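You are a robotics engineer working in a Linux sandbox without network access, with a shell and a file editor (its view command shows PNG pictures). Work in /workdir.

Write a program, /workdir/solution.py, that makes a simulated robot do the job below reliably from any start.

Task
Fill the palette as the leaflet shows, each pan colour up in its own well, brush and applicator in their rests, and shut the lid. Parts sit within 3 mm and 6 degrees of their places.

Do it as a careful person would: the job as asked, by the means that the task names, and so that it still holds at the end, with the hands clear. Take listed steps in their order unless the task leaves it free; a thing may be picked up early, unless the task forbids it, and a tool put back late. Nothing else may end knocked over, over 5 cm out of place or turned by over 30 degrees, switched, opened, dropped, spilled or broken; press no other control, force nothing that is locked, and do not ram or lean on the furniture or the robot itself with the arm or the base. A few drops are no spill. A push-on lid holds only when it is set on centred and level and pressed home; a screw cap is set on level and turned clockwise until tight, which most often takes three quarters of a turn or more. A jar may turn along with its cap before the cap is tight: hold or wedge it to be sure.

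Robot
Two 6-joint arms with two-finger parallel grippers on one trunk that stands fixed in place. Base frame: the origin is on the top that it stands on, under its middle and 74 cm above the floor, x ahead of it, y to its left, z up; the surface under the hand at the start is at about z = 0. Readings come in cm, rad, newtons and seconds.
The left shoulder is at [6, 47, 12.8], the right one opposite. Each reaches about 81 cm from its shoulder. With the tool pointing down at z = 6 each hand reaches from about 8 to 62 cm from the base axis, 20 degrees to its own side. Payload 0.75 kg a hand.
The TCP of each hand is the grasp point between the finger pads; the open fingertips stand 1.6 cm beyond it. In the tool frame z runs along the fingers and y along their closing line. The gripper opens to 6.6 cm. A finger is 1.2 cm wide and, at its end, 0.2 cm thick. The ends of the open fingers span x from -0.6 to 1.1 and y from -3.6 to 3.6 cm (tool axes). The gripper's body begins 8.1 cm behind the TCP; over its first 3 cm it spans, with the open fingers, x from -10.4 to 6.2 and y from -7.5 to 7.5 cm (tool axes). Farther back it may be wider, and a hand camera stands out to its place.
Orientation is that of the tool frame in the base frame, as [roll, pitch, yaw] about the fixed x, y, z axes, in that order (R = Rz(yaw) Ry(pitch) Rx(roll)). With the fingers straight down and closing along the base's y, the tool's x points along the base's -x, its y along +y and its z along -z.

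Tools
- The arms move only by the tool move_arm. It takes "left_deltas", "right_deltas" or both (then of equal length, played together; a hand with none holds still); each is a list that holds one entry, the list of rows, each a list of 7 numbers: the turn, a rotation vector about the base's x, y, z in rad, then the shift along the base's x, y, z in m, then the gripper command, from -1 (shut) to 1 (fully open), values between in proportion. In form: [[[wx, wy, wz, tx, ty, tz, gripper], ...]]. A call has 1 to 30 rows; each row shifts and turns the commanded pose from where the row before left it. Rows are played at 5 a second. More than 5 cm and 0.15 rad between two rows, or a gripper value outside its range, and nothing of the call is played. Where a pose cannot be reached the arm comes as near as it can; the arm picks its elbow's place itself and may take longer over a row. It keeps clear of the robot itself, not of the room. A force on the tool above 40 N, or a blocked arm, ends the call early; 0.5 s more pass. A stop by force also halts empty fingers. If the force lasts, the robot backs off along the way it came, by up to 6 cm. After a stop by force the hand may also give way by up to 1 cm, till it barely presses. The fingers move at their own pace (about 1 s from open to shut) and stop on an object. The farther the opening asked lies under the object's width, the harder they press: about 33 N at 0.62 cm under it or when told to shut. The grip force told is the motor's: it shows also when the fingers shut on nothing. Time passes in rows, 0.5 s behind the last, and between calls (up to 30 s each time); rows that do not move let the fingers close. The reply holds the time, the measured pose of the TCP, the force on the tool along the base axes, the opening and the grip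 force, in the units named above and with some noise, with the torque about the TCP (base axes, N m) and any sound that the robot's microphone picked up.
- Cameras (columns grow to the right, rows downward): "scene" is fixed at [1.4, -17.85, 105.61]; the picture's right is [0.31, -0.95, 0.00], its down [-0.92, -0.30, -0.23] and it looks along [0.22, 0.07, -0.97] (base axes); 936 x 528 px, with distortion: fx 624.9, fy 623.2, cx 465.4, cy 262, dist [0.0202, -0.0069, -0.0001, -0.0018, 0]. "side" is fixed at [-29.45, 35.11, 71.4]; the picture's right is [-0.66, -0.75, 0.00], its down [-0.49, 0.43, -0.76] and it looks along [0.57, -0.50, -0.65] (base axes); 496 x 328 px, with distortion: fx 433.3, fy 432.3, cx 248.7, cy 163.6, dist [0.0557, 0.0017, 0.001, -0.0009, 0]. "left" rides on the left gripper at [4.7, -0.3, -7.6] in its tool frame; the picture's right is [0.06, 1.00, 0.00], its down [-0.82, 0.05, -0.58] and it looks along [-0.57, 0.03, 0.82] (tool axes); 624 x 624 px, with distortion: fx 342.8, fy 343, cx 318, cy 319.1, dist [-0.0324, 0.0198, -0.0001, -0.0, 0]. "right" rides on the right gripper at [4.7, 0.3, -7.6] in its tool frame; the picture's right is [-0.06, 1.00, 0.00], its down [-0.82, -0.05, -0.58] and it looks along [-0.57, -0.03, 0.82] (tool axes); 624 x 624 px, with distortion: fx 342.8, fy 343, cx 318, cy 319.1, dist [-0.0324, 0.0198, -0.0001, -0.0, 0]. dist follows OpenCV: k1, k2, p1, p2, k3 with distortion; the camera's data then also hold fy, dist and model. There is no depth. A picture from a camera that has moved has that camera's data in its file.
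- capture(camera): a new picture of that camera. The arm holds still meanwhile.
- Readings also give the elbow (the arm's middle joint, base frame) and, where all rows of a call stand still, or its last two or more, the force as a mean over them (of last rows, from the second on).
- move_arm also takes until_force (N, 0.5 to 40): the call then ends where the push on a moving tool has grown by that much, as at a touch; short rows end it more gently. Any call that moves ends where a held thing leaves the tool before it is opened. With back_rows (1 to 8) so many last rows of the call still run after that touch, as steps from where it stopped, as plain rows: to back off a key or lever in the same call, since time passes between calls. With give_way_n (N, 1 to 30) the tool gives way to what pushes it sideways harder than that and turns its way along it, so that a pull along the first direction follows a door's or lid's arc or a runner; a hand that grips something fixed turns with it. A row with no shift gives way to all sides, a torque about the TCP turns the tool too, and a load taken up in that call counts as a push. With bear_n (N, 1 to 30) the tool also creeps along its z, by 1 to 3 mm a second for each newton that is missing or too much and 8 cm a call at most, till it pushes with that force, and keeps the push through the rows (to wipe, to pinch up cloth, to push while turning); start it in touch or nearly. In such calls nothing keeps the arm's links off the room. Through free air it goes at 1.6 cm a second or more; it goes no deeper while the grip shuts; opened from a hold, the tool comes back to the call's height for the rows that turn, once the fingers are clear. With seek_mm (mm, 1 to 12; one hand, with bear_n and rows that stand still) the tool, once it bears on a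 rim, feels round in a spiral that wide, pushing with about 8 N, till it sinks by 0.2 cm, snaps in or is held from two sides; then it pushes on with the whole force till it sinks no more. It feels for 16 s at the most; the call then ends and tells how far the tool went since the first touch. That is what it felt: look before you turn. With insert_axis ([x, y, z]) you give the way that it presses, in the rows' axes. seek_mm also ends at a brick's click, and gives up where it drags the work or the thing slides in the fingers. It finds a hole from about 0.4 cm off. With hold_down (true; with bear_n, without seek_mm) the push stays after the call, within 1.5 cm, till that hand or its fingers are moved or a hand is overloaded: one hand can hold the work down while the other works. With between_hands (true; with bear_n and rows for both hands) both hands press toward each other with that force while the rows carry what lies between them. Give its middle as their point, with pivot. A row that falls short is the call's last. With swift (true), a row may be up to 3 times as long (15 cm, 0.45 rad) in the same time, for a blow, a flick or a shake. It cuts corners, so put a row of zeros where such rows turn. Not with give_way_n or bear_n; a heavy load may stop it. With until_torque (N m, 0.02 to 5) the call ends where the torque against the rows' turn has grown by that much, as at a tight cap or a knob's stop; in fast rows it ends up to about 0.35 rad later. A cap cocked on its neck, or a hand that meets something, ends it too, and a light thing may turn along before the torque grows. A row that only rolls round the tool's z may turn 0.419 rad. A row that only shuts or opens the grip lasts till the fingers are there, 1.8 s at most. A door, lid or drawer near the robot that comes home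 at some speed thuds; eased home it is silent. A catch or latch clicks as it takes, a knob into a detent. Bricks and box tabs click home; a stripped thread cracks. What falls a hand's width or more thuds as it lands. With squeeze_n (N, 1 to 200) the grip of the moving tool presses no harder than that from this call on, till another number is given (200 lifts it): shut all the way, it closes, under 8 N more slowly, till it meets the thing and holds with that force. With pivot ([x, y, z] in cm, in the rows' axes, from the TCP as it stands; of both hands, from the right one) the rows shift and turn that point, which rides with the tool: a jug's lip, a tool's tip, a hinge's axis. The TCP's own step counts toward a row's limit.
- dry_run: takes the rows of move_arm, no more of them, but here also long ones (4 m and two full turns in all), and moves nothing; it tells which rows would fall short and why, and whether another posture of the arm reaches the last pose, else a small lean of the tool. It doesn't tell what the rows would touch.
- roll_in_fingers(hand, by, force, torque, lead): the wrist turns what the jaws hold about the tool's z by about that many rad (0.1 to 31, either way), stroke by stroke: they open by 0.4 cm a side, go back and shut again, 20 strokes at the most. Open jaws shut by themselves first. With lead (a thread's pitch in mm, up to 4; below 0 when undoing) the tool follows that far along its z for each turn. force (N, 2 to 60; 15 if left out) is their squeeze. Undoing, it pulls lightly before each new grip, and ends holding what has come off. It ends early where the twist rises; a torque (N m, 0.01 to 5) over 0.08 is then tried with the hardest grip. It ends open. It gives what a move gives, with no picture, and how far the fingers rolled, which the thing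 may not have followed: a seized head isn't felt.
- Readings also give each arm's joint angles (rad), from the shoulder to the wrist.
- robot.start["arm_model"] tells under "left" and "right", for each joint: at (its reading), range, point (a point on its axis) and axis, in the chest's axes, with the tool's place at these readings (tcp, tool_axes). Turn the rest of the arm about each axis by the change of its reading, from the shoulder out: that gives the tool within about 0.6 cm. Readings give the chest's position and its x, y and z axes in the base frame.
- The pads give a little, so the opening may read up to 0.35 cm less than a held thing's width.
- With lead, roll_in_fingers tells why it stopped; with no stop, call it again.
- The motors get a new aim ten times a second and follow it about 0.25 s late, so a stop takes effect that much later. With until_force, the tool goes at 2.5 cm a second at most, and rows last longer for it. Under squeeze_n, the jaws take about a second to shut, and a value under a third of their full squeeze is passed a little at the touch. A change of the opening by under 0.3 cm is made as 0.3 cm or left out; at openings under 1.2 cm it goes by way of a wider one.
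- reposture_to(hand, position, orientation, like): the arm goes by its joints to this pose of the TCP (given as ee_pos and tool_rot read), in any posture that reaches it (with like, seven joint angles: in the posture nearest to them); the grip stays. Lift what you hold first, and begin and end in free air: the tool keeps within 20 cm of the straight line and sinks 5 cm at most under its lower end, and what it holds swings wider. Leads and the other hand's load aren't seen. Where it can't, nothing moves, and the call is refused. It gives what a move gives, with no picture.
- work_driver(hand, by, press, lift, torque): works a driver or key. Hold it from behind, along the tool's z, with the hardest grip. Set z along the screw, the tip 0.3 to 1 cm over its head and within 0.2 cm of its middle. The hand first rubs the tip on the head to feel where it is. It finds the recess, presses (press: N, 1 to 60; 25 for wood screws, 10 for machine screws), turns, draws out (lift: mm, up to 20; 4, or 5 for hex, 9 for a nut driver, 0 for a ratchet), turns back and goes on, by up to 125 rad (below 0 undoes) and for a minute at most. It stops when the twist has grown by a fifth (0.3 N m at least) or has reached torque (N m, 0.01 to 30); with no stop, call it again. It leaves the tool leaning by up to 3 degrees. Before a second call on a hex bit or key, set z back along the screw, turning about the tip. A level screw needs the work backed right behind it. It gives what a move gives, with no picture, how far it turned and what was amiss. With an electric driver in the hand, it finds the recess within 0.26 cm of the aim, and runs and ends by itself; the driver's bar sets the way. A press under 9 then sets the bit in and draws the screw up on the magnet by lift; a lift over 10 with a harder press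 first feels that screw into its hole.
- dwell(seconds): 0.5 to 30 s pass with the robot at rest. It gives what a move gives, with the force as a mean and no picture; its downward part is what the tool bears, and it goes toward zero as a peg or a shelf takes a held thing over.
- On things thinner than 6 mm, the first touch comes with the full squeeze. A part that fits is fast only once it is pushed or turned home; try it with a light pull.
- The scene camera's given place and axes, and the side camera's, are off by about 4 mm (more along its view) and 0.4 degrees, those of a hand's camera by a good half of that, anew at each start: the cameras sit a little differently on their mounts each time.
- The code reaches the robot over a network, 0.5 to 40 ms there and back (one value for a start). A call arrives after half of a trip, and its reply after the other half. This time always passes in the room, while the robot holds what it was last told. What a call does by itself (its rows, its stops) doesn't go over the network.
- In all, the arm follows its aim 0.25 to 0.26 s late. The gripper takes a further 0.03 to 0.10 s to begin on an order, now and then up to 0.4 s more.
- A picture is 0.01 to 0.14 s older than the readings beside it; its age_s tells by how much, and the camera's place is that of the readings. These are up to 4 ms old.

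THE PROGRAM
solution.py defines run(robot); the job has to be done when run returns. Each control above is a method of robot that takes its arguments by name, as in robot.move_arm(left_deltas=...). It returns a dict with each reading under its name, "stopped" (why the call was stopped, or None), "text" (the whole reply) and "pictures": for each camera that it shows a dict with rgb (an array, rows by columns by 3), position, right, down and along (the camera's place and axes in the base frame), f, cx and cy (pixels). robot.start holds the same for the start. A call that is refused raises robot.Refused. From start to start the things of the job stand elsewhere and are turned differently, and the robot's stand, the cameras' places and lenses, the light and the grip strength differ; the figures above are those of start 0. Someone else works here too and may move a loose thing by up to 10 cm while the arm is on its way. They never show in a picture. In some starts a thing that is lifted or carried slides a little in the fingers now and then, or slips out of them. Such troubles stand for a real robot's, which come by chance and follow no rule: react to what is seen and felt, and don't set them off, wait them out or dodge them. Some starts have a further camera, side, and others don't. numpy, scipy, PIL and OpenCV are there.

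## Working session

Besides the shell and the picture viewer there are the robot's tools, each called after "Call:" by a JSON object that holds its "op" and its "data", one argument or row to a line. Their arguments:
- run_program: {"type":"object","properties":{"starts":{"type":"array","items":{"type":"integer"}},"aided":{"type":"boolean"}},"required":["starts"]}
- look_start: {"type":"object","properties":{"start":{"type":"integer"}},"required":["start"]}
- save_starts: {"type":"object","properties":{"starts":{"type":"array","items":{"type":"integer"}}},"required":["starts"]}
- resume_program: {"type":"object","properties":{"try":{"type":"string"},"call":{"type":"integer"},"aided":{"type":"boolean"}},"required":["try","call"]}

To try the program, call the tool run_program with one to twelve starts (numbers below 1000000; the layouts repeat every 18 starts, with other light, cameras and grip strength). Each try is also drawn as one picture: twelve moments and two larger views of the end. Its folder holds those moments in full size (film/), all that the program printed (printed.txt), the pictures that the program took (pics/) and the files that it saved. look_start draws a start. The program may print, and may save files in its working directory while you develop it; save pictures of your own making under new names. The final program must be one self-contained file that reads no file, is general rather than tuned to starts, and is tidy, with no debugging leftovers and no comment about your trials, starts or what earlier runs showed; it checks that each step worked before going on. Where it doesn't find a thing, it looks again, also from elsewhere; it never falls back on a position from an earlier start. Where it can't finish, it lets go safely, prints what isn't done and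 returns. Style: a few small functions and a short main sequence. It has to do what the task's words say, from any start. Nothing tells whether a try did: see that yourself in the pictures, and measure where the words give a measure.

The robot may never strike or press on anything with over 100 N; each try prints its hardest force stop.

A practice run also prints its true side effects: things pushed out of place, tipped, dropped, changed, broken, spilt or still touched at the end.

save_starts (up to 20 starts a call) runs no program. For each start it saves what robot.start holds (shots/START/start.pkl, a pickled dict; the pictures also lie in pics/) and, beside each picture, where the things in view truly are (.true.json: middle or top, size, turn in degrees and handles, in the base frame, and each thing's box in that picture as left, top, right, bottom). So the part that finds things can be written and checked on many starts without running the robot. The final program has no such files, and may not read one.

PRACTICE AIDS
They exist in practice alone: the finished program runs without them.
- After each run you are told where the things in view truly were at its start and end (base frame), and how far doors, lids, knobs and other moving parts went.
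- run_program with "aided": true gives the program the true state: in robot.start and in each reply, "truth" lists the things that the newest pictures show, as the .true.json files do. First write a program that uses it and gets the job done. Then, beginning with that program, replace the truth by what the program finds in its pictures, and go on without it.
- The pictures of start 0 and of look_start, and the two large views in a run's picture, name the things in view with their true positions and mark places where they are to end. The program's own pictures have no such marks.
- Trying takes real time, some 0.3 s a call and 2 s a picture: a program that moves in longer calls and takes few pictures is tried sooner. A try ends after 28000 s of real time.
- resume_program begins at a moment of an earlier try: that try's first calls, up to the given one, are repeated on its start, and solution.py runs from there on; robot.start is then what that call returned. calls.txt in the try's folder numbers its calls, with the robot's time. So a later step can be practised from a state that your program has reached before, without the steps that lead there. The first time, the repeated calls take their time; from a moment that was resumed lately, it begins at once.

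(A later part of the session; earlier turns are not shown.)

```bash
cd /workdir; cat src/f_leaf.py src/g_bench.py src/h_plan.py
```

```text
LEAFLET_SCALE = 1.17


def patches_in(view):
    """The middles, in pixels, of the compact figures that stand out from lighter paper."""
    light = cv2.GaussianBlur(view.rgb.min(-1), (0, 0), 0.6)
    ink = light < 0.85 * cv2.morphologyEx(light, cv2.MORPH_CLOSE, np.ones((61, 61)))
    middles = []
    for contour in cv2.findContours(ink.astype(np.uint8), cv2.RETR_LIST, cv2.CHAIN_APPROX_SIMPLE)[0]:
        area, (middle, size, _) = cv2.contourArea(contour), cv2.minAreaRect(contour)
        if 200 < area < 4000 and area > 0.72 * np.prod(size) and min(size) > 0.5 * max(size):
            middles.append(middle)
    return np.reshape(middles, (-1, 2))


def leaning(pose):
    return shift(*pose[:3]) @ turn(Z, pose[3]) @ turn(X, pose[4])


def find_leaflet(view):
    """The pose of the leaflet's drawing, from patches that lie as the palette's wells do, or None."""
    patches, wells = patches_in(view), np.array(SQUARE_WELLS + ROUND_WELLS) * LEAFLET_SCALE
    if len(patches) < 9:
        return None
    seen, drawn = patches @ [1, -1j], wells @ [1, 1j]
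    rightward = np.cross(view.pose[:3, 2], [0, 0, 1]) @ view.pose[:3, :2] @ [1, -1j]
    best = np.inf, None
    for first, last in ((0, 4), (5, 9), (5, 11)):
        for start, end in grid(seen, seen):
            scale = (end - start) / (drawn[last] - drawn[first])
            if (scale / rightward).real > 3:
                misses = np.abs((seen[:, None] - start) / scale + drawn[first] - drawn)
                best = min(best, (np.minimum(misses.min(0), 2).sum(), misses.argmin(0)), key=lambda match: match[0])
    if best[1] is None:
        return None

    def errors(pose):
        return (view.project(apply(leaning(pose), np.c_[wells, np.zeros(len(wells))])) - patches[best[1]]).ravel()
    ray = np.r_[(patches[best[1]].mean(0) - view.rgb.shape[0] / 2) / view.picture['f'], 1] @ view.pose[:3, :3].T
    fit = least_squares(errors, [*(view.pose[:3, 3] + 45 * ray), np.arctan2(ray[1], ray[0]) - np.pi / 2, 1], loss='cauchy')
    return leaning(fit.x) if (norm(fit.fun.reshape(-1, 2), axis=1) < 2.5).sum() >= 9 else None


def read_leaflet(view, leaflet):
    """The place in the palette that the leaflet shows for each part, or None if a colour is in doubt."""
    def colour_at(places, half):
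        patch = np.array(places)[:, None] + grid(*[np.linspace(-1, 1, 9)] * 2) * half
        return np.median(sample(view.rgb, view.project(apply(leaflet, LEAFLET_SCALE * patch @ np.eye(2, 3)))), 1)
    paper, homes = colour_at([(-3, 2.03)], (10, 0.2)), {}
    for shape, places in ((SQUARE, SQUARE_WELLS), (ROUND, ROUND_WELLS), (STICK, RESTS)):
        names = [name for name in TONES if SHAPES[name] is shape]
        tone = tones(colour_at(places, 0.6 * shape.half[:2]), paper)
        mismatch = np.array([unlikeness(tone, TONES[name]) for name in names])
        rows, columns = linear_sum_assignment(mismatch)
        if mismatch[rows, columns].max() > 9:
            return None
        homes |= {names[row]: shift(*places[column], FLOOR + shape.seat) for row, column in zip(rows, columns)}
    return homes


# ---------------------------------------------------------------- what is known of the table

CLUTTER_HEIGHT = 7


class Part:
    """pose is None while it is not known where the part lies; losses are the places where it went missing.

    A part is askew when it may lean on something. Its home is given in the palette's frame.
    """

    def __init__(self, name):
        self.name, self.shape = name, SHAPES[name]
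        self.pose = self.home = None
        self.seated, self.askew, self.setbacks, self.losses = False, False, 0, []

    def lose(self, pose):
        self.pose, self.seated = None, False
        self.losses.append(pose[:2, 3])


class Bench:
    """The arms, the poses of the things on the table, and a map of the room that other clutter leaves."""

    def __init__(self, robot):
        self.robot, self.arms = robot, [Arm(robot, 'left'), Arm(robot, 'right')]
        self.parts = [Part(name) for name in TONES]
        self.palette = self.leaflet = self.room = self.scene = None
        self.lid_angle = LID_OPEN
        self.trays, self.cradles = [], []

    def misses(self, part):
        return part.pose is None and all(arm.part is not part for arm in self.arms)

    def lid(self):
        pose = self.palette @ HINGE @ turn(X, -self.lid_angle)
        return pose @ shift(0, -7.7, LID_DEPTH / 2), np.array([15.3, 7.8, LID_DEPTH / 2])

    def cards(self):
        return [] if self.leaflet is None else [(self.leaflet @ shift(0, -3.5, -3), np.array([21.5, 15.5, 3]))]

    def screens(self):
        """The corners of the lid and the leaflet, whose colours must not be taken for parts."""
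        return [corners_of(pose, half + 0.4) for pose, half in (self.lid(), *self.cards())]

    def floor_at(self, pose):
        floors = [(self.palette, PALETTE_HALF, FLOOR + WALL / 2)] + [(tray, TRAY_HALF, TRAY_FLOOR) for tray in self.trays]
        return max(height * (beyond((inv(floor) @ pose)[:2, 3], half[:2]) < 0) for floor, half, height in floors)

    def move_palette(self, pose):
        self.palette = pose
        for part in self.parts:
            if part.seated:
                part.pose = pose @ part.home

    def tall_things(self, floor):
        """Boxes (pose, half size) round the table up to a height, the robot's pole and feet, the leaflet and the lid."""
        return [(shift(30, 0, floor - 5), (90, 120, 5)), (shift(1, 0, 0), (5, 5, 8)), (shift(-4, 0, 0), (8, 3, 60)),
                (shift(6, 47, 0), (9, 9, 7)), (shift(6, -47, 0), (9, 9, 7)), *self.cards(), self.lid()]

    def obstacles(self, without):
        things = self.tall_things(-0.3) + [(self.palette, PALETTE_HALF)]
        for tray in self.trays:
            for side in (-1, 1):
                things += [(tray @ shift(side * (TRAY_HALF[0] - 0.2), 0, 0), TRAY_HALF * (0, 1, 1) + (0.2, 0, 0)),
                           (tray @ shift(0, side * (TRAY_HALF[1] - 0.2), 0), TRAY_HALF * (1, 0, 1) + (0, 0.2, 0))]
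        things += [(pose @ shift(side * 4.3, 0, -0.4), (1.8, 0.8, 0.7)) for pose in self.cradles for side in (-1, 1)]
        return things + [(part.pose, part.shape.half) for part in self.parts if part is not without and part.pose is not None]

    def room_at(self, points):
        cells = np.clip(((points[..., :2] - MAP_CORNER) * MAP_SCALE).astype(int), 0, np.array(self.room.shape) - 1)
        return self.room[cells[..., 0], cells[..., 1]]


# ---------------------------------------------------------------- planning

TILTS = np.arange(-40, 51, 10) * DEG
RELAY_COST, PLAY, HOVER = 3.0, 0.9, 1.5


def skin(*spans):
    """Points about 2 cm apart on the surface of a box."""
    points = grid(*(np.linspace(low, high, int((high - low) / 2.2) + 2) for low, high in spans))
    return points[np.isclose(points[..., None], spans).any((1, 2))]


BODY = np.vstack([skin((-3, 3), (-7.5, 7.5), (-10, -8.1)), skin((-3, 3), (-3, 3), (-22, -12)),
                  skin((-11, -5), (-2.1, 2.1), (-13.5, -9.6)), skin((4.2, 6.2), (-1, 1), (-9.4, -7.3))])
LIMB = grid([0], [0], np.arange(9, 31, 3))


def tightness(bench, arm, q, gap, obstacles, loose=False):
    """How near the arm and its load come to things: 1 where just a margin is left. Loose fingers get a wide one."""
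    fingers = np.vstack([finger(gap, side, back, 0.13 * (back > 3))[0]
                         for side in (-1, 1) for back in (0, 0.7, 1.5, 3, 4.5, 6.5)])
    load = apply(arm.hold, skin(*np.outer(arm.part.shape.half, (-1, 1)))) if loose and arm.part else np.zeros((0, 3))
    hand = np.vstack([fingers, BODY, load])
    upper, fore, tool = arm.links(q)
    points = np.concatenate([apply(tool, hand), apply(fore, LIMB), apply(upper, LIMB[2:])], -2)
    limbs = np.arange(points.shape[-2]) >= len(hand)
    margin = np.full(len(limbs), 1.2)
    if not loose:
        margin[:len(fingers)] = 0.15 + 0.13 * (TIP - fingers[:, 2])

    def strain(distance):
        return (margin / np.maximum(distance - 4 * limbs, 0.01)).max(-1) ** 2
    total = strain(np.maximum(bench.room_at(points), points[..., 2] - CLUTTER_HEIGHT))
    x, y, z = np.moveaxis(points, -1, 0).astype(np.float32)
    for pose, half in obstacles:
        (cx, cy, cz), (dx, dy, dz), reach = pose[:3, 3], np.abs(pose[:3, :3]) @ half, np.float32(4 + 4 * limbs)
        near = (z < cz + dz + reach) & (np.abs(x - cx) < dx + reach) & (np.abs(y - cy) < dy + reach)
        if near.any():
            distance = np.full(near.shape, 99.)
            distance[near] = beyond(apply(inv(pose), points[near]), half)
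            total += strain(distance)
    return total


def joint_room(q):
    return np.minimum(q - LOWEST, HIGHEST - q).min(-1)


def effort(bench, arm, paths, gap, obstacles, loose=False, limit=1.6):
    """The cost of each path of tool poses (..., waypoint, 4, 4): infinite if out of reach or too tight."""
    q = arm.joints(paths)
    room = joint_room(q).min(-1)
    cost = np.full(room.shape, np.inf)
    tight = np.concatenate([tightness(bench, arm, batch, gap, obstacles, loose).max(-1)
                            for batch in np.array_split(q[room > 0], room.size // 200 + 1)])
    cost[room > 0] = np.where(tight < limit, 3 * tight, np.inf)
    return cost + np.exp(-10 * np.maximum(room, 0))


def grasps(shape):
    """The tool's pose in a part's frame for each of the tilts, with the fingertips' lowest corner at the same depth."""
    tips = shift(0.3 * np.tan(TILTS), 0, 0.5 * np.abs(np.sin(TILTS)) - shape.tip_depth)
    return tips @ turn(Y, np.pi - TILTS) @ shift(-TIP_X, 0, -TIP)


def approach(tool):
    """The way to a grasp: along the tool to just above it, then straight down."""
    near = shift(0, 0, HOVER) @ tool
    return np.stack([near @ shift(0, 0, -6), near @ shift(0, 0, -3), near, tool], -3)


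def handling(bench, part, poses):
    """The cost, for each arm, pose and tilt, of taking or leaving the part; after setbacks, tighter ways count too."""
    awkward = (TILTS / (25 * DEG)) ** 2 * np.where(TILTS > 0, 1, 0.7)
    paths, limit = approach(poses[..., None, :, :] @ grasps(part.shape)), 1.6 * min(1 + part.setbacks, 4)
    return awkward + np.array([effort(bench, arm, paths, part.shape.width + PLAY, bench.obstacles(part), limit=limit)
                               for arm in bench.arms])


def tilt_of(hold):
    return np.arctan2(hold[2, 0], -hold[2, 2])


def taking(bench, part):
    """The cost, for each arm, start and tilt, of getting hold of a part; only its present hold, if it is in a hand."""
    for who, arm in enumerate(bench.arms):
        if arm.part is part:
            costs = np.full((2, 1, len(TILTS)), np.inf)
            costs[who, 0, np.abs(TILTS - tilt_of(arm.hold)).argmin()] = 0
            return costs
    return handling(bench, part, part.pose @ part.shape.starts) + 8 * np.abs(part.shape.twists)[:, None]


def free_spots(bench, part, arms):
    """Poses (spot, heading) on the bare table near these arms, and which of them have room for the part."""
    spots = grid(np.arange(8, 52, 2.), np.arange(-50, 31, 2.), [part.shape.half[2]])
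    poses = shift(*spots.T)[:, None] @ turn(Z, np.arange(12) * 30 * DEG)
    rim = apply(poses, grid(np.linspace(-1, 1, 5), [-1, 1], [0]) * part.shape.half)
    room = bench.room_at(rim)
    for pose, half in bench.obstacles(part)[1:] + [(tray, TRAY_HALF) for tray in bench.trays]:
        room = np.minimum(room, beyond(apply(inv(pose), rim), half))
    free = room.min(-1) > 1.8
    stretch = sum((norm(spots[:, :2] - arm.base[:2, 3], axis=1) - 35) ** 2 for arm in arms)
    nearest = np.argsort(np.where(free.any(1), stretch, np.inf))[:60:2]
    return poses[nearest], free[nearest]


class Move:
    """The cheapest next move for a part: arm, start, grasp and goal, its cost, and whether the goal is its home.

    Where no arm can bring it home in one go, it is left on the table where an arm can take it on from.
    start is a turn in the part's frame; the goal is in the palette's frame if it is the home.
    """

    def __init__(self, bench, part):
        shape, homes, take = part.shape, part.home @ part.shape.turns, taking(bench, part)
        give = handling(bench, part, bench.palette @ homes)
        direct = take.min(1) + give.min(1)
        who, tilt = np.unravel_index(direct.argmin(), direct.shape)
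        self.cost, self.goal, self.home = direct.min(), homes[give[who, :, tilt].argmin()], True
        if self.cost > RELAY_COST + take.min() + give.min() + 1:
            poses, free = free_spots(bench, part, [bench.arms[costs.min((1, 2)).argmin()] for costs in (take, give)])
            stop = np.where(free[..., None], handling(bench, part, poses), np.inf)
            onward = (stop + give.min(1)[:, None, None]).min((0, 3))
            period = 12 // min(12, len(shape.turns))
            onward = np.tile(onward.reshape(len(poses), -1, period).min(1), 12 // period)
            relay = RELAY_COST + take.min(1)[:, None, None] + stop + onward[..., None]
            if relay.min() < self.cost:
                who, spot, heading, tilt = np.unravel_index(relay.argmin(), relay.shape)
                self.cost, self.goal, self.home = relay.min(), poses[spot, heading], False
        self.arm, self.start = bench.arms[who], shape.starts[take[who, :, tilt].argmin()]
        self.tilt, self.grasp = TILTS[tilt], grasps(shape)[tilt]
```

```bash
cd /workdir; cat src/i_move.py
```

```text
# ---------------------------------------------------------------- moving and looking

def travel(bench, arm, goal):
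    """Brings an arm through free air to joint angles, over or round what is in the way; the other one waits aside."""
    for other in bench.arms:
        other.regain()
        if other is not arm and goal is not arm.aside and np.abs(other.q - other.aside).max() > 0.15:
            travel(bench, other, other.aside)
    obstacles = bench.tall_things(3)

    def strain(*path):
        return tightness(bench, arm, densify(np.array(path), 0.04), max(arm.gap, arm.opening), obstacles, True)

    def exits(q):
        backed = arm.joints(arm.tool(q) @ shift(0, 0, [-5, -10]))
        vias = [q + rise * RAISE for rise in (0, 0.12, 0.25, 0.4, 0.6)] + [*backed, *(backed + 0.25 * RAISE)]
        vias = [via for via in vias if joint_room(via) >= min(0, joint_room(q))]
        return [(via, 2 * norm(via - q) + 20 * (strain(q, via).max() - strain(q, q).max())) for via in vias]
    start, best = arm.q, (np.inf, None)
    for cost, out, back in sorted(((a + b, out, back) for out, a in exits(start) for back, b in exits(goal)),
                                  key=lambda way: way[0]):
        if cost < best[0]:
            best = min(best, (cost + 6 * strain(out, back).max(), [out, back, goal]), key=lambda way: way[0])
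    if strain(start, *best[1]).max() > 3 + 2 * max(strain(start, start).max(), strain(goal, goal).max()):
        raise Setback(f'no free way was found for the {arm.side} arm')
    arm.follow(best[1])


def look_at(bench, points, arms, height, seen=()):
    """Takes an arm's camera to where it sees the points clear of the lid, away from the postures already used."""
    leans = np.concatenate([turn(Z, way) @ turn(Y, [15 * DEG, 30 * DEG]) @ turn(Z, -way) for way in np.arange(8) * 45 * DEG])
    leans = np.concatenate([[np.eye(4)], leans])[:, None]
    tools = shift(*np.mean(points, 0)) @ leans @ turn(Z, np.arange(12) * 30 * DEG) @ shift(-2, 0, height) @ DOWN
    tools = tools.reshape(-1, 4, 4)
    lid, half = bench.lid()
    costs = []
    for arm in arms:
        eyes = (tools @ arm.mount)[:, None, None, :3, 3]
        rays = points[:, None] + np.linspace(0.03, 1, 30)[:, None] * (eyes - points[:, None])
        hidden = (beyond(apply(inv(lid), rays), half) < 0.8).any(-1).mean(-1)
        q = arm.joints(tools)
        costs.append(effort(bench, arm, tools[:, None], FULL_GAP, bench.tall_things(3), True) + 8 * hidden
                     + 10 * (1 + tools[:, 2, 2]) + 0.2 * norm(q - arm.q, axis=1)
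                     + sum(4 * np.exp(-norm(tools[:, :3, :3] - before[:3, :3], axis=(1, 2)) ** 2) for before in seen))
    who, best = np.unravel_index(np.argmin(costs), np.shape(costs))
    if not np.isfinite(costs[who][best]):
        raise Setback('no arm can look there')
    arm = arms[who]
    if not arm.part:
        arm.opening = FULL_GAP
    travel(bench, arm, arm.joints(tools[best]))
    return arm, arm.look()


def survey(bench):
    """Takes both arms aside and finds the palette, its lid, the trays and the clutter in the scene camera."""
    for arm in bench.arms:
        arm.regain()
        if bench.room is None:
            arm.follow([arm.q + 0.1 * RAISE, arm.aside])
        elif np.abs(arm.q - arm.aside).max() > 0.15:
            travel(bench, arm, arm.aside)
    picture = bench.robot.capture(camera='scene')['pictures']['scene']
    view = bench.scene = View(picture, camera_pose(picture))
    score, palette = spot_palette(view)
    if score < 0.08:
        raise Setback('the palette was not seen')
    view.white = white_of(view, palette)
    if bench.palette is None or not close(palette, bench.palette, 2.5, 5 * DEG):
        bench.move_palette(palette)
    angle = lid_angle_in(view, palette)
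    if abs(angle - bench.lid_angle) > 7 * DEG:
        bench.lid_angle = angle
    chart(bench)


def chart(bench):
    solids = [(bench.palette, PALETTE_HALF), bench.lid(), *bench.cards()]
    trays, bench.room = map_table(bench.scene, bench.palette, [corners_of(pose, half + 1.5) for pose, half in solids])
    bench.trays = [next((old for old in bench.trays if norm((old - tray)[:2, 3]) < 2.5), tray) for tray in trays]


def close(pose, other, distance, angle):
    step = step_of(inv(other) @ pose)
    return norm(step[:3]) < distance and norm(step[3:]) < angle


UNCALIBRATED, ROUGH, FINE = [2, 2, 1, 0.07, 0.07, 0.07], [2, 2, 0.15, 0.007, 0.007, 0.07], [0.5, 0.5, 0.08, 0.003, 0.003, 0.03]


def fit_palette(bench, view, slack):
    """The palette's pose in a view. Unless it is finely known, it is also tried turned, and a well further each way."""
    def fit_from(middle, reach, yaws=(0,)):
        seated = [corners_of(middle @ part.home, part.shape.half + 0.05) for part in bench.parts if part.seated]
        pixels = int(reach * view.picture['f'] / view.pose[2, 3])
        return Fit(view.behind(seated), PALETTE, middle @ turn(Z, np.array(yaws) * DEG), slack, pixels, True)

    def improved(best, steps, enough, reach):
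        middle = start
        if best.support > 0.4:
            middle = best.pose if slack is UNCALIBRATED else start @ flattened(inv(start) @ best.pose)
        for step in steps:
            if best.support < enough:
                fit = fit_from(middle @ shift(*step, 0), reach)
                best = fit if fit.support > best.support + 0.04 and fit.count > 0.8 * best.count else best
        return best
    start = bench.palette if slack is FINE else flattened(bench.palette)
    if slack is FINE:
        best = fit_from(start, 0.8)
    else:
        best = fit_from(start, 0.7 + 0.09 * view.pose[2, 3], (0, -6, -3, 3, 6))
        best = improved(best, grid([0, -4.6, 4.6], [0, -4.75, 4.75]), 0.9, 2.3 if slack is UNCALIBRATED else 0.8)
    best = improved(best, grid([0, -0.3, 0.3], [0, -0.3, 0.3]), 0.8, 0.6)
    if best.support < (0.6 if slack is FINE else 0.7) or best.count < 40:
        raise Setback('the palette was not where it was expected')
    return best.pose


def wells_of(bench):
    return apply(bench.palette, np.c_[SQUARE_WELLS + ROUND_WELLS + RESTS, np.full(14, FLOOR + WALL)])


def find_mount(arm, view):
    """Corrects the camera's place on the hand by the outline of the open fingers."""
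    edges = np.vstack([edges_of(finger(arm.gap, side, 3.1), spacing=0.1) for side in (-1, 1)])
    depths = np.arange(-0.45, 0.61, 0.15)
    fit = Fit(View(view.picture, arm.told_mount), edges[edges[:, 0, 2] > TIP - 3], shift(-0.42 * depths, 0, depths),
              [0.2, 0.2, 0.2, 0.004, 0.004, 0.004], 20, True)
    return fit.support, inv(fit.pose) @ arm.told_mount


def calibrate(bench):
    """Finds each arm's joint offsets, camera mount and white from views of the palette in several postures."""
    sightings = []
    for who, arm in enumerate(bench.arms):
        views, mounts = [], []
        for height in (24, 18, 22):
            _, view = look_at(bench, wells_of(bench), [arm], height, [view.pose @ inv(arm.mount) for view in views])
            sightings.append((who, arm.joints(arm.read), inv(view.pose) @ fit_palette(bench, view, UNCALIBRATED)))
            views.append(view)
            mounts.append(find_mount(arm, view))
        arm.mount = max(mounts, key=lambda mount: mount[0])[1]
        arm.white = np.median([white_of(view, bench.palette) for view in views], 0)

    def palette_at(unknowns):
        return shift(*unknowns[12:14], 0) @ turn(Z, unknowns[14])

    def errors(unknowns):
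        offsets = unknowns[:12].reshape(2, 6)
        misses = [step_of(inv(palette_at(unknowns)) @ bench.arms[who].tool(q + offsets[who]) @ bench.arms[who].mount @ seen)
                  for who, q, seen in sightings]
        return np.r_[np.ravel(misses / np.array([0.1, 0.1, 0.1, 0.005, 0.005, 0.005])),
                     np.ravel(offsets / (np.array([0.4, 0.4, 0.5, 2, 2, 2]) * DEG))]
    fit = least_squares(errors, np.r_[np.zeros(12), bench.palette[:2, 3], yaw_of(bench.palette)], loss='soft_l1', f_scale=2)
    if np.abs(fit.fun).max() > 12:
        raise Setback('the views of the palette disagree')
    for arm, offset in zip(bench.arms, fit.x[:12].reshape(2, 6)):
        arm.offset = offset
    bench.move_palette(palette_at(fit.x))


def study_leaflet(bench):
    """Looks ahead with the right hand's camera, from one place after another, until the leaflet is read."""
    arm = bench.arms[1]
    for x, y, z, heading, rise in ((27, -17, 42, 3, 45), (22, -17, 36, 5, 55), (25, -22, 42, 20, 45),
                                   (25, -24, 42, -8, 45), (22, -30, 38, 35, 50)):
        travel(bench, arm, arm.joints(shift(x, y, z) @ turn(Z, heading * DEG) @ turn(Y, -rise * DEG) @ DOWN))
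        view = arm.look()
        leaflet = find_leaflet(view)
        homes = leaflet is not None and read_leaflet(view, leaflet)
        if homes:
            bench.leaflet = leaflet
            for part in bench.parts:
                part.home = homes[part.name]
            return chart(bench)
    raise Setback('the leaflet could not be read')


def find_parts(bench, view):
    """Looks in a hand's view for all parts whose place is unknown, and corrects the trays that it shows."""
    view = view.behind(bench.screens())
    for index, tray in enumerate(bench.trays):
        fit = Fit(view, TRAY, tray @ turn(Z, np.array([0, -2, 2]) * DEG), [1, 1, 0.1, 0.003, 0.003, 0.05], 25)
        if fit.support > 0.75 and fit.count > 90 and norm((view.pose - tray)[:2, 3]) < 22:
            bench.trays[index] = flattened(fit.pose)
    near = (bench.room > 1) & (map_distance(view.pose @ shift(0, -8, 25), (0, 0)) < 20)
    untaken = near & (map_distance(bench.palette, PALETTE_HALF) > 0.5)
    for part in bench.parts:
        if part.pose is not None:
            untaken &= map_distance(part.pose, part.shape.half) > 0.3
    for part in bench.parts:
        if bench.misses(part):
            find_part(bench, view, part, near if part.losses else untaken)


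def find_part(bench, view, part, allowed):
    """Takes the best fit in a view for the part's pose. One that went missing may lie askew, but not where it did so twice."""
    yaws = {SQUARE: np.arange(0, 90, 10), ROUND: np.zeros(1), STICK: np.arange(-6, 7, 3)}[part.shape] * DEG
    best = 0, None, False, False
    for spot, clearness in spots_of(view, part, allowed):
        if sum(norm(spot[:2, 3] - place) < 1.5 for place in part.losses) > 1:
            continue
        floor = bench.floor_at(spot)
        cradled = part.shape is STICK and floor == TRAY_FLOOR and (
            not part.losses or any(norm((spot - cradle)[:2, 3]) < 1.2 for cradle in bench.cradles))
        guesses = spot @ shift(0, 0, floor + (part.shape.seat if cradled else part.shape.half[2])) @ turn(Z, yaws)
        for part.askew in [True] if floor > FLOOR else [False, True] if part.losses else [False]:
            fit = fit_lying(view, part, guesses, 1.0)
            if (fit.support > max(min(1.25 - clearness, 0.8) - 0.03 * part.setbacks, 0.58)
                    and shows_colour(view, fit.pose, part, 0.2 * min(part.setbacks, 5))):
                best = max(best, (fit.support + clearness / 2, fit.pose, part.askew, cradled), key=lambda find: find[0])
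                break
    _, part.pose, part.askew, cradled = best
    if cradled and not part.losses:
        bench.cradles.append(part.pose)


def search(bench, part):
    """Looks for a part: where it was last, where the scene shows its colour, on the trays, then all over the table."""
    spots = [spot[:2, 3] for spot, _ in spots_of(bench.scene.behind(bench.screens()), part, bench.room > 0)]
    places = part.losses[-1:] + spots[:1] + [tray[:2, 3] for tray in bench.trays] + spots
    places += [place for place in grid([15., 30, 43], np.arange(-52., 30, 16)) if bench.room_at(place) > 0]
    seen = []
    for place in places:
        with suppress(Setback):
            arm, view = look_at(bench, np.array([[*place, 1]]), bench.arms, 20, seen[-3:])
            seen.append(arm.tool())
            find_parts(bench, view)
        if part.pose is not None:
            return
    del part.losses[:-1]
    raise Setback(f'the {part.name} was not found')
```

```bash
cd /workdir; cat src/j_work.py src/k_main.py
```

```text
# ---------------------------------------------------------------- handling

SQUEEZE = 15


def sight_part(arm, part, reach):
    """Corrects the pose of a part that lies before the fingers."""
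    view = arm.look()
    fit = fit_lying(view, part, part.pose, reach)
    if fit.support < 0.55 or reach > 1 and not shows_colour(view, fit.pose, part, 1):
        part.lose(part.pose)
        raise Setback(f'the {part.name} was no longer where it had been')
    part.pose = fit.pose


def pick(bench, part, move):
    arm, width = move.arm, part.shape.width

    def way():
        return approach(part.pose @ move.start @ move.grasp)
    arm.opening = width + PLAY
    travel(bench, arm, arm.joints(way()[0]))
    sight_part(arm, part, 1.5)
    arm.reach(way()[1:3])
    sight_part(arm, part, 0.4)
    arm.reach(way()[2])
    arm.reach(shift(0, 0, 0.6) @ way()[3], 0.15)
    arm.sink(way()[3][2, 3])
    if (arm.tool() - way()[3])[2, 3] < 0.7:
        arm.grip(0, squeeze_n=SQUEEZE)
    if not arm.holds(part):
        arm.grip(width + PLAY)
        arm.reach(way()[2::-1])
        part.lose(part.pose)
        raise Setback(f'the fingers missed the {part.name}')
    path, depth = way(), (inv(arm.tool()) @ part.pose)[:3, 3] * (1, 0, 1)
    arm.part, arm.hold = part, shift(*depth) @ turn(Y, move.tilt - np.pi)
    part.pose, part.seated = None, False
    arm.reach(path[2::-1])


def sight_load(arm, view):
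    """Corrects where the part sits between the fingers, where it may have slid or tipped, and returns its corners."""
    part, bare = arm.part, View(view.picture, view.pose)
    if not arm.holds(part):
        raise Setback(f'the {part.name} is no longer in the hand')
    slack = [0.3, 0.03, 0.15, 0.005, 0.1 if part.askew or part.shape is STICK else 0.015, 0.005]
    held, slid = (fit_near(bare, part.shape.edges, arm.tool() @ arm.hold @ shift(0, 0, z), slack, 0.6) for z in (0, -0.45))
    fit = slid if slid.support > held.support + 0.15 else held
    if fit.support > 0.55:
        arm.hold = inv(arm.tool()) @ fit.pose
    return corners_of(arm.tool() @ arm.hold, part.shape.half + 0.15)


def stirring(radius, phase):
    """A part's way into its place, in that place's frame: lightly pressed, it circles on the rim until it drops in."""
    rows = np.arange(-2, 28)
    angles, radii = phase + np.maximum(rows, 0) * np.pi / 6, radius * np.interp(rows, [24, 27], [1, 0])
    return shift(radii * np.cos(angles), radii * np.sin(angles), np.interp(rows, [-2, 0], [0.9, 0]))


def insert(bench, part, move):
    """Works the held part into its place, in wider circles while it stays too high, and returns how high it stays.

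    It can go no lower than to where the fingertips are down on the walls.
    """
    arm = move.arm
    for attempt, radius in enumerate(np.array([0.55, 0.65, 0.8]) - 0.2 * (part.shape is STICK)):
        arm.reach(approach(bench.palette @ move.goal @ inv(arm.hold))[2 if attempt else 1:3])
        view = arm.look()
        bench.move_palette(fit_palette(bench, view.behind([sight_load(arm, view)]), FINE))
        place, phase = bench.palette @ move.goal, (0.25 + attempt / 2 + sum(other.seated for other in bench.parts)) * np.pi
        arm.trace(place @ stirring(radius, phase) @ inv(arm.hold))
        arm.reach(shift(0, 0, -0.25) @ place @ inv(arm.hold), 0.15)
        tool = inv(place) @ arm.tool()
        tips = apply(tool, finger(arm.gap, 1, 0)[0])[:, 2].min() + part.shape.seat
        height = min((tool @ arm.hold)[2, 3], tips - WALL + 0.05)
        if height < 0.1:
            break
    return height


def put(bench, part, move):
    """Leaves the held part at the move's goal, unless it turns out to be held at another tilt than was planned for."""
    arm = move.arm

    def way():
        return approach((bench.palette @ move.goal if move.home else move.goal) @ inv(arm.hold))
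    travel(bench, arm, arm.joints(way()[0]))
    view = arm.look()
    load = sight_load(arm, view)
    if abs(np.clip(tilt_of(arm.hold), TILTS[0], TILTS[-1]) - move.tilt) > 8 * DEG:
        return
    if move.home:
        bench.move_palette(fit_palette(bench, view.behind([load]), ROUGH))
        height = insert(bench, part, move)
    else:
        arm.reach(way()[1:3])
        arm.reach(shift(0, 0, -0.15) @ way()[3], 0.1)
    arm.reach(arm.tool(), 0.2)
    retreat = approach(arm.tool())
    part.pose, part.askew, arm.part = way()[3] @ arm.hold, move.home, None
    arm.grip(part.shape.width + PLAY)
    arm.reach(retreat[2], 0.2)
    if move.home:
        check_seat(bench, arm.look(), part, height)
    arm.reach(retreat[1::-1])
    if move.home and not part.seated:
        raise Setback(f'the {part.name} does not sit in its place')


def check_seat(bench, view, part, height):
    """Decides whether a part has gone in: one that is left on a wall stayed high, or shows off its place."""
    with suppress(Setback):
        place = inv(bench.palette) @ part.pose
        bench.move_palette(fit_palette(bench, view.behind([corners_of(part.pose, part.shape.half + 0.3)]), FINE))
        part.pose = bench.palette @ place
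    near, far = (fit_near(view, part.shape.upper_edges, part.pose, [0.3, 0.3, 0.05, 0.01, 0.01, 0.05], reach)
                 for reach in (0.15, 0.8))
    fit = far if far.support > near.support + 0.1 else near
    if fit.support < 0.35:
        return part.lose(part.pose)
    off = np.abs(inv(part.pose) @ fit.pose)[:2, 3] / (1 + 0.1 * part.setbacks)
    part.seated = height < 0.16 + 0.06 * part.setbacks and all(off < (0.48, 0.28))
    if not part.seated:
        part.pose = shift(0, 0, part.pose[2, 3] + 0.15) @ flattened(fit.pose)


def inspect(bench, parts):
    """For each part, up to three close views from different sides that show all of it, and its place in each."""
    sightings, seen = {part: [] for part in parts}, []
    for _ in range(10):
        due = sorted((part for part in parts if len(sightings[part]) < 3), key=lambda part: len(sightings[part]))
        if not due:
            break
        points = np.array([part.pose[:3, 3] for part in due])
        with suppress(Setback):
            arm, view = look_at(bench, points[norm(points - points[0], axis=1) < 12], bench.arms, 14, seen)
            seen.append(arm.tool())
            bench.move_palette(fit_palette(bench, view, ROUGH))
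            mask = view.behind(bench.screens()).open_sight()
            for part in parts:
                if sample(mask, view.project(corners_of(part.pose, part.shape.half))[None]).all():
                    sightings[part].append((view, part.pose))
    return sightings


def lies_level(part, sightings):
    """Whether, in all views together, a pan's top edges fit better level in its well than cocked on a wall."""
    near = np.linspace(-0.12, 0.12, 9)
    sides = turn(Z, np.arange(0, 360, 90 if part.shape is SQUARE else 30) * DEG)[:, None]
    cocked = sides @ shift(*grid(np.arange(0.05, 0.7, 0.03), near[1:-1], [0.3]).T) @ turn(Y, -12.3 * DEG)
    as_level, as_cocked = (sum(sharpness(view, part.shape.top_edges, place @ poses) for view, place in sightings).max()
                           for poses in (shift(*grid(near, near, [0]).T), cocked.reshape(-1, 4, 4)))
    return as_cocked < as_level * (1 + 0.007 * part.setbacks)


def check_places(bench, parts):
    """Checks that these parts show in their places, and that no pan is cocked."""
    for part, sightings in inspect(bench, parts).items():
        if not any(shows_colour(view, place, part, 1)
                   and fit_near(view, part.shape.upper_edges, place, [0.1, 0.1, 0.02, 0.01, 0.01, 0.03], 0.15).support > 0.5
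                   for view, place in sightings):
            part.lose(part.pose)
        elif part.shape is not STICK and len(sightings) > 1 and not lies_level(part, sightings):
            part.seated, part.pose = False, shift(0, 0, 0.15) @ part.pose
        part.setbacks += not part.seated
    if not all(part.seated for part in parts):
        raise Setback(f'not in place: {[part.name for part in parts if not part.seated]}')


def lid_contact(angle):
    """Where the shut fingertips are, in the palette's frame, when they touch the lid from outside at that angle.

    They ride with the lid, just short of its free edge.
    """
    lid = HINGE @ turn(X, -angle)
    if angle > 80 * DEG:
        return (lid @ shift(0, -LID_LENGTH, LID_DEPTH))[1:3, 3] + (0.9, -1.2)
    return (lid @ shift(0, -12.4 - np.sin(angle), LID_DEPTH + 0.3 * np.sin(angle)))[1:3, 3]


def push_lid(bench, angle):
    """Pushes the lid from outside with the shut fingers until it stands at that angle."""
    contacts = np.array([lid_contact(at) for at in np.linspace(bench.lid_angle, angle, 16)])
    away = np.array([np.sin(bench.lid_angle), max(np.cos(bench.lid_angle), 0)])
    start = contacts[0] + 2.2 * away
    end = contacts[-1] + (2 * np.sin(angle), 0.5)
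    points = np.vstack([start + (0, 7), start, contacts, end, end + (0, 7)])
    stances = grid([0, -4, 4, -8, 8], np.arange(12) * 30 * DEG, np.array([0, -20, 20]) * DEG)
    along, yaw, tilt = stances.T[..., None]
    paths = bench.palette @ shift(along, *points.T) @ turn(Z, yaw) @ turn(Y, np.pi - tilt) @ shift(-TIP_X, 0, -TIP)
    things = bench.tall_things(2)
    costs = [effort(bench, arm, paths[:, ::2], 0, things[:-1]) + effort(bench, arm, paths[:, :2], 0, things[-1:])
             + np.abs(stances[:, 0]) / 4 + 4 * np.abs(stances[:, 2]) + np.abs(np.cos(stances[:, 1])) / 2 for arm in bench.arms]
    who, best = np.unravel_index(np.argmin(costs), np.shape(costs))
    if not np.isfinite(costs[who][best]):
        raise Setback('no arm reaches the lid')
    arm, path = bench.arms[who], paths[best]
    arm.opening = 0
    travel(bench, arm, arm.joints(path[0]))
    arm.reach(path[1])
    arm.reach(path[2:-3], 0.3)
    arm.reach(path[-3], 0.08)
    for depth in (0.7, 1.1, 1.5, 1.9) if angle == 0 else ():
        arm.reach(shift(0, 0, -depth) @ path[-3], 0.015)
        if norm(arm.reply[arm.side + '_wrist_force']) > 9:
            break
    height = (inv(bench.palette) @ arm.tool() @ shift(TIP_X, 0, TIP))[2, 3]
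    bench.lid_angle = angle
    arm.reach(path[-2:])
    return height


# ---------------------------------------------------------------- the job

@contextmanager
def working_on(part):
    try:
        yield
    except Setback:
        part.setbacks += 1
        raise


def make_room(bench, waiting):
    """Pushes the open lid more upright where that gives the hands better room for the waiting parts."""
    now, costs = bench.lid_angle, {}
    for bench.lid_angle in [now, *np.arange(now - 12 * DEG, 84 * DEG, -10 * DEG)]:
        costs[bench.lid_angle] = 2 * (bench.lid_angle < now) + sum(
            min(taking(bench, part).min() + handling(bench, part, bench.palette @ part.home @ part.shape.turns).min(), 30)
            for part in waiting)
    bench.lid_angle, best = now, min(costs, key=costs.get)
    if best < now:
        push_lid(bench, best)


def next_part(bench, waiting):
    """The part to attend to: one in a hand, one that is missing or astray on the palette, or one that is easy to take.

    A part that has given much more trouble than others waits for them.
    """
    waiting = [part for part in waiting if part.setbacks < 4 + min(other.setbacks for other in waiting)]
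    for part in [arm.part for arm in bench.arms if arm.part] + [part for part in waiting if part.pose is None]:
        return part
    for part in sorted(waiting, key=lambda part: bench.floor_at(part.pose) < FLOOR):
        if bench.floor_at(part.pose) > FLOOR or taking(bench, part).min() < 5:
            return part
    make_room(bench, waiting)
    return min(waiting, key=lambda part: taking(bench, part).min())


def locate(bench, part):
    """Finds a part; a pan that has fallen into its own well may stay there if it lies level."""
    search(bench, part)
    if part.shape is not STICK and norm((bench.palette @ part.home - part.pose)[:2, 3]) < 1.2:
        part.seated, part.pose = True, bench.palette @ part.home
        check_places(bench, [part])


def advance(bench, part):
    """Brings a part home, or one move nearer to it."""
    move = Move(bench, part)
    if not np.isfinite(move.cost):
        if part.setbacks > 2 and part.pose is not None:
            part.lose(part.pose)
        part.pose = None
        raise Setback(f'no way was found to take the {part.name} to its place')
    if not move.arm.part:
        pick(bench, part, move)
    put(bench, part, move)


def fill(bench):
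    for _ in range(80):
        waiting = [part for part in bench.parts if not part.seated]
        if not waiting:
            return check_places(bench, bench.parts)
        part = next_part(bench, waiting)
        with working_on(part):
            (locate if bench.misses(part) else advance)(bench, part)
    raise Setback('the parts have been moved too often')


def shut(bench):
    height = push_lid(bench, 0)
    survey(bench)
    if bench.lid_angle > 0 or height > 4.2:
        raise Setback('the lid is not shut')


def recover(bench):
    """Frees an arm that was stopped, notes where a part was dropped, and looks at the table anew."""
    for arm in bench.arms:
        last = arm.tool()
        arm.regain()
        if arm.part and not arm.holds(arm.part):
            arm.part.lose(last)
            arm.part = None
    survey(bench)


def let_go(bench):
    """Leaves what a hand still holds on a free spot of the table, and takes the arms aside."""
    recover(bench)
    for arm in bench.arms:
        if arm.part:
            poses, free = free_spots(bench, arm.part, [arm])
            ways = approach(poses[free] @ inv(arm.hold))
            way = ways[effort(bench, arm, ways, FULL_GAP, bench.obstacles(arm.part)).argmin()]
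            travel(bench, arm, arm.joints(way[0]))
            arm.reach(way[1:])
            arm.grip(FULL_GAP)
            arm.part = None
            arm.reach(way[2::-1])
    survey(bench)


def run(robot):
    bench = Bench(robot)
    steps = [calibrate, study_leaflet, fill, shut]
    for _ in range(30):
        try:
            recover(bench)
            while steps:
                steps[0](bench)
                steps.pop(0)
            return
        except (Setback, robot.Refused) as trouble:
            print(trouble)
    with suppress(Setback, robot.Refused):
        let_go(bench)
    print('Not done:', ', '.join([f'placing the {part.name}' for part in bench.parts if not part.seated] + ['shutting the lid']))
```

```bash
cd /workdir; cat src/z_debug.py | head -150; cat dev/x_drop.py
```

```text
# ================================================================ development only
import pickle, time, traceback
np.set_printoptions(precision=2, suppress=True, linewidth=200)
LOG, NOTE, STATE = [], open('note.txt', 'w'), dict(calls=0, truth=None, pic=-1)


def say(*a):
    print(f"p{STATE['pic']} {STATE.get('t', 0):5.0f}s", *a, file=NOTE, flush=True)


class Spy:
    def __init__(self, robot):
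        self._r = robot

    def __getattr__(self, name):
        f = getattr(self._r, name)
        if name not in ('move_arm', 'capture', 'reposture_to', 'dwell'):
            return f

        def call(*a, **k):
            r = f(*a, **k)
            STATE['calls'] += 1
            if r.get('time_s', 0) > 2400 or STATE['calls'] > 1500:
                raise KeyboardInterrupt('time guard')
            STATE['t'] = r.get('time_s', STATE.get('t', 0))
            if name == 'capture':
                STATE['truth'] = r.get('truth')
                STATE['pic'] += 1
            if r.get('stopped') or r.get('heard'):
                say('   !!', name, r.get('stopped'), r.get('heard'))
            return r
        return call


def true_near(name, pose):
    best = None
    for t in STATE['truth'] or []:
        if name in t['name'] and 'lid' not in t['name']:
            d = norm(np.array(t['centre']) - pose[:3, 3])
            if best is None or d < best[0]:
                best = d, t


def rel_truth(part, pose, bench):
    kind = {SQUARE: 'square', ROUND: 'round'}.get(part.shape, part.name)
    t, p = true_near(kind, pose), true_near('palette', bench.palette)
    if not t or not p or part.home is None:
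        return f'mine {(inv(bench.palette @ part.home) @ pose)[:3, 3]}'
    P = shift(*p['centre'][:2], 0) @ turn(Z, p['yaw'] * DEG)
    true = (inv(P @ shift(0, .13, .1) @ part.home) @ shift(*t["centre"]))[:3, 3]
    mine = (inv(bench.palette @ part.home) @ pose)[:3, 3]
    return f"mine {mine} true {true} tilt {t['tilt']} yaw {(t['yaw'] - p['yaw'] + 45) % 90 - 45:.0f}"


def wrap(name, after):
    f = globals()[name]

    def g(*a, **k):
        try:
            r = f(*a, **k)
        except Setback as e:
            say('  ', name, 'SETBACK', e)
            raise
        after(r, *a, **k)
        return r
    globals()[name] = g


_Fit = Fit.__init__
def _fit(self, view, edges, guesses, slack, reach, dark=False):
    _Fit(self, view, edges, guesses, slack, reach, dark); self.view = view
    kind = {id(PALETTE): 'palette', id(TRAY): 'tray', id(SQUARE.edges): 'square', id(ROUND.edges): 'round', id(STICK.edges): 'stick', id(SQUARE.upper_edges): 'square_up', id(ROUND.upper_edges): 'round_up', id(STICK.upper_edges): 'stick_up'}.get(id(edges), 'finger')
    LOG.append(dict(kind=kind, pic=STATE['pic'], lens={k: v for k, v in view.picture.items() if k != 'rgb'}, cam=view.pose, white=view.white,
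                    guesses=guesses, slack=slack, reach=reach, dark=dark, blockers=view.blockers, truth=STATE['truth'],
                    pose=getattr(self, 'pose', None), support=self.support, count=self.count, part=STATE.get('part'), palette=STATE['bench'].palette))
    STATE['fit'] = self; STATE['fits'] = STATE.get('fits', [])[-25:] + [self]
Fit.__init__ = _fit

_follow = Arm.follow
def _fol(self, path, pace=1.0, **k):
    q0 = self.q
    _follow(self, path, pace, **k)
    LOG.append(dict(kind='move', side=self.side, q0=q0, path=np.array(path), q=self.q, command=self.command,
                    offset=self.offset, pace=pace, call=STATE['calls'], force=self.reply[self.side + '_wrist_force']))
    if STATE.get('goal') is not None:
        say('      stirred', (self.tool() - STATE.pop('goal'))[:3, 3], 'F', self.reply[self.side + '_wrist_force'])
    elif pace < 0.19:
        say('      reach err', (self.tool() - self.tool(path[-1]))[:3, 3], 'F', self.reply[self.side + '_wrist_force'])
Arm.follow = _fol

_Move = Move.__init__
def _mv(self, bench, part):
    t = time.time(); _Move(self, bench, part); STATE['part'] = part.name
    say('MOVE', part.name, self.arm.side, f'tilt {np.degrees(np.arcsin(self.grasp[0, 2])):.0f} cost {self.cost:.1f}', 'home' if self.home else self.goal[:2, 3], f'{time.time() - t:.1f}s')
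Move.__init__ = _mv

_Bench = Bench.__init__
def _b(self, robot):
    _Bench(self, robot); STATE['bench'] = self
Bench.__init__ = _b

def _sup():
    return f"sup {STATE['fit'].support:.2f}/{STATE['fit'].count}"

def _err(part):
    t = true_near({SQUARE: 'square', ROUND: 'round'}.get(part.shape, part.name), part.pose)
    return part.pose[:3, 3] - t['centre'] if t else ''

wrap('survey', lambda r, b: say('survey palette', b.palette[:2, 3], round(yaw_of(b.palette) / DEG), 'lid', round(b.lid_angle / DEG)))
wrap('calibrate', lambda r, b: say('calibrated', [np.degrees(a.offset) for a in b.arms], b.palette[:2, 3], round(yaw_of(b.palette) / DEG, 1), (true_near('palette', b.palette) or {}).get('centre')))
wrap('find_leaflet', lambda r, v: say('leaflet', r is not None and (r[:3, 3], np.degrees(np.arccos(r[2, 2])).round())))
wrap('find_parts', lambda r, b, v: say('found', [p.name for p in b.parts if p.pose is not None and not p.seated]))
wrap('sight_part', lambda r, a, p, reach: say('   sight', _sup(), _err(p)))
wrap('sight_load', lambda r, a, v: say('   load', _sup(), a.hold[:3, 3], f'pitch {np.degrees(np.arctan2(a.hold[2, 0], -a.hold[2, 2])):.1f} gap {a.gap}'))
def _pal(r, b, v, slack):
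    held = [a for a in b.arms if a.part]
    old = b.palette; b.palette = r; STATE['fit'] = [f for f in STATE['fits'] if getattr(f, 'pose', None) is r][0]
    say('   palette', _sup(), step_of(inv(old) @ r) * [1, 1, 1, 57, 57, 57], *[rel_truth(a.part, a.tool() @ a.hold, b) for a in held])
    b.palette = old
wrap('fit_palette', _pal)
wrap('check_seat', lambda r, b, v, p, h: say('   SEAT', p.name, _sup(), p.seated, rel_truth(p, STATE['fit'].pose, b) if STATE['fit'].count else '', f'h {h:.2f}'))
wrap('check_places', lambda r, b, ps: say('filling ok' if len(ps) > 1 else 'fell home'))
_trace = Arm.trace
def _tr(self, tools):
    _trace(self, tools); say('      circled', (self.tool() - tools[-1])[:3, 3], 'F', self.reply[self.side + '_wrist_force'])
    STATE['goal'] = tools[-1]
Arm.trace = _tr
_creep = Arm.sink
def _cr(self, tool):
    _creep(self, tool); say('      crept', self.tool()[2:3, 3] - tool, 'F', self.reply[self.side + '_wrist_force'], 'shortfall', self.shortfall * 1000)
Arm.sink = _cr
wrap('push_lid', lambda r, b, a: say('lid pushed', round(a / DEG), r))
for _n in ('pick', 'put', 'search', 'travel'):
    wrap(_n, lambda *a: None)

_run = run
def run(robot):
    t = time.time()
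    try:
        _run(Spy(robot))
    except BaseException:
        say(traceback.format_exc()); print(traceback.format_exc()[-400:])
    finally:
        say('end', f'real {time.time() - t:.0f}s')
        pickle.dump(LOG, open('log.pkl', 'wb'))


RNG = np.random.default_rng()
_put, _play = put, Arm.play
def _pl(self, rows, **o):
    if STATE.get('drop') is self and len(rows) > 6:
        STATE['drop'] = None
        k = RNG.integers(2, len(rows) - 2)
        rows = np.array(rows[:k + 2], float)
        gaps = np.where(np.arange(len(rows)) < k, 0, 5.0)
        rows = [[*row[3:], *(row[:3] / 100), 2 * g / FULL_GAP - 1] for row, g in zip(rows, gaps)]
        first = len(rows) % 30
        for a, b in [(0, first)] * int(first > 0) + [(i, i + 30) for i in range(first, len(rows), 30)]:
            self.note(self.robot.move_arm(**{self.side + '_deltas': [rows[a:b]]}))
        self.opening, self.command = 5.0, None
        raise Setback('dropped on purpose')
    return _play(self, rows, **o)
Arm.play = _pl

def put(bench, part, move):
    arm = move.arm
    STATE['drop'] = arm
    try:
        _put(bench, part, move)
    except Setback as e:
        if 'purpose' not in str(e):
            raise
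        at = arm.tool() @ arm.hold
        arm.part = None
        arm.regain()
        r = bench.robot.capture(camera='scene')
        with suppress(Setback):
            _, view = look_at(bench, np.array([[*at[:2, 3], 1]]), [arm], 20)
            LOG.append(dict(kind='drop', name=part.name, at=at, pic=STATE['pic'], lens={k: v for k, v in view.picture.items() if k != 'rgb'}, cam=view.pose, white=view.white,
                            blockers=view.blockers, truth=STATE['truth'], scene=r['truth'], palette=bench.palette, lid=bench.lid_angle))
        say('DROP', part.name, at[:3, 3], 'tilt', np.degrees(np.arccos(at[2, 2])).round())
        part.seated, part.pose, part.gone = True, shift(0, 0, -50), True

def _mp(self, pose):
    self.palette = pose
Bench.move_palette = _mp
def check_places(bench, parts):
    pass
def shut(bench):
    pass
```

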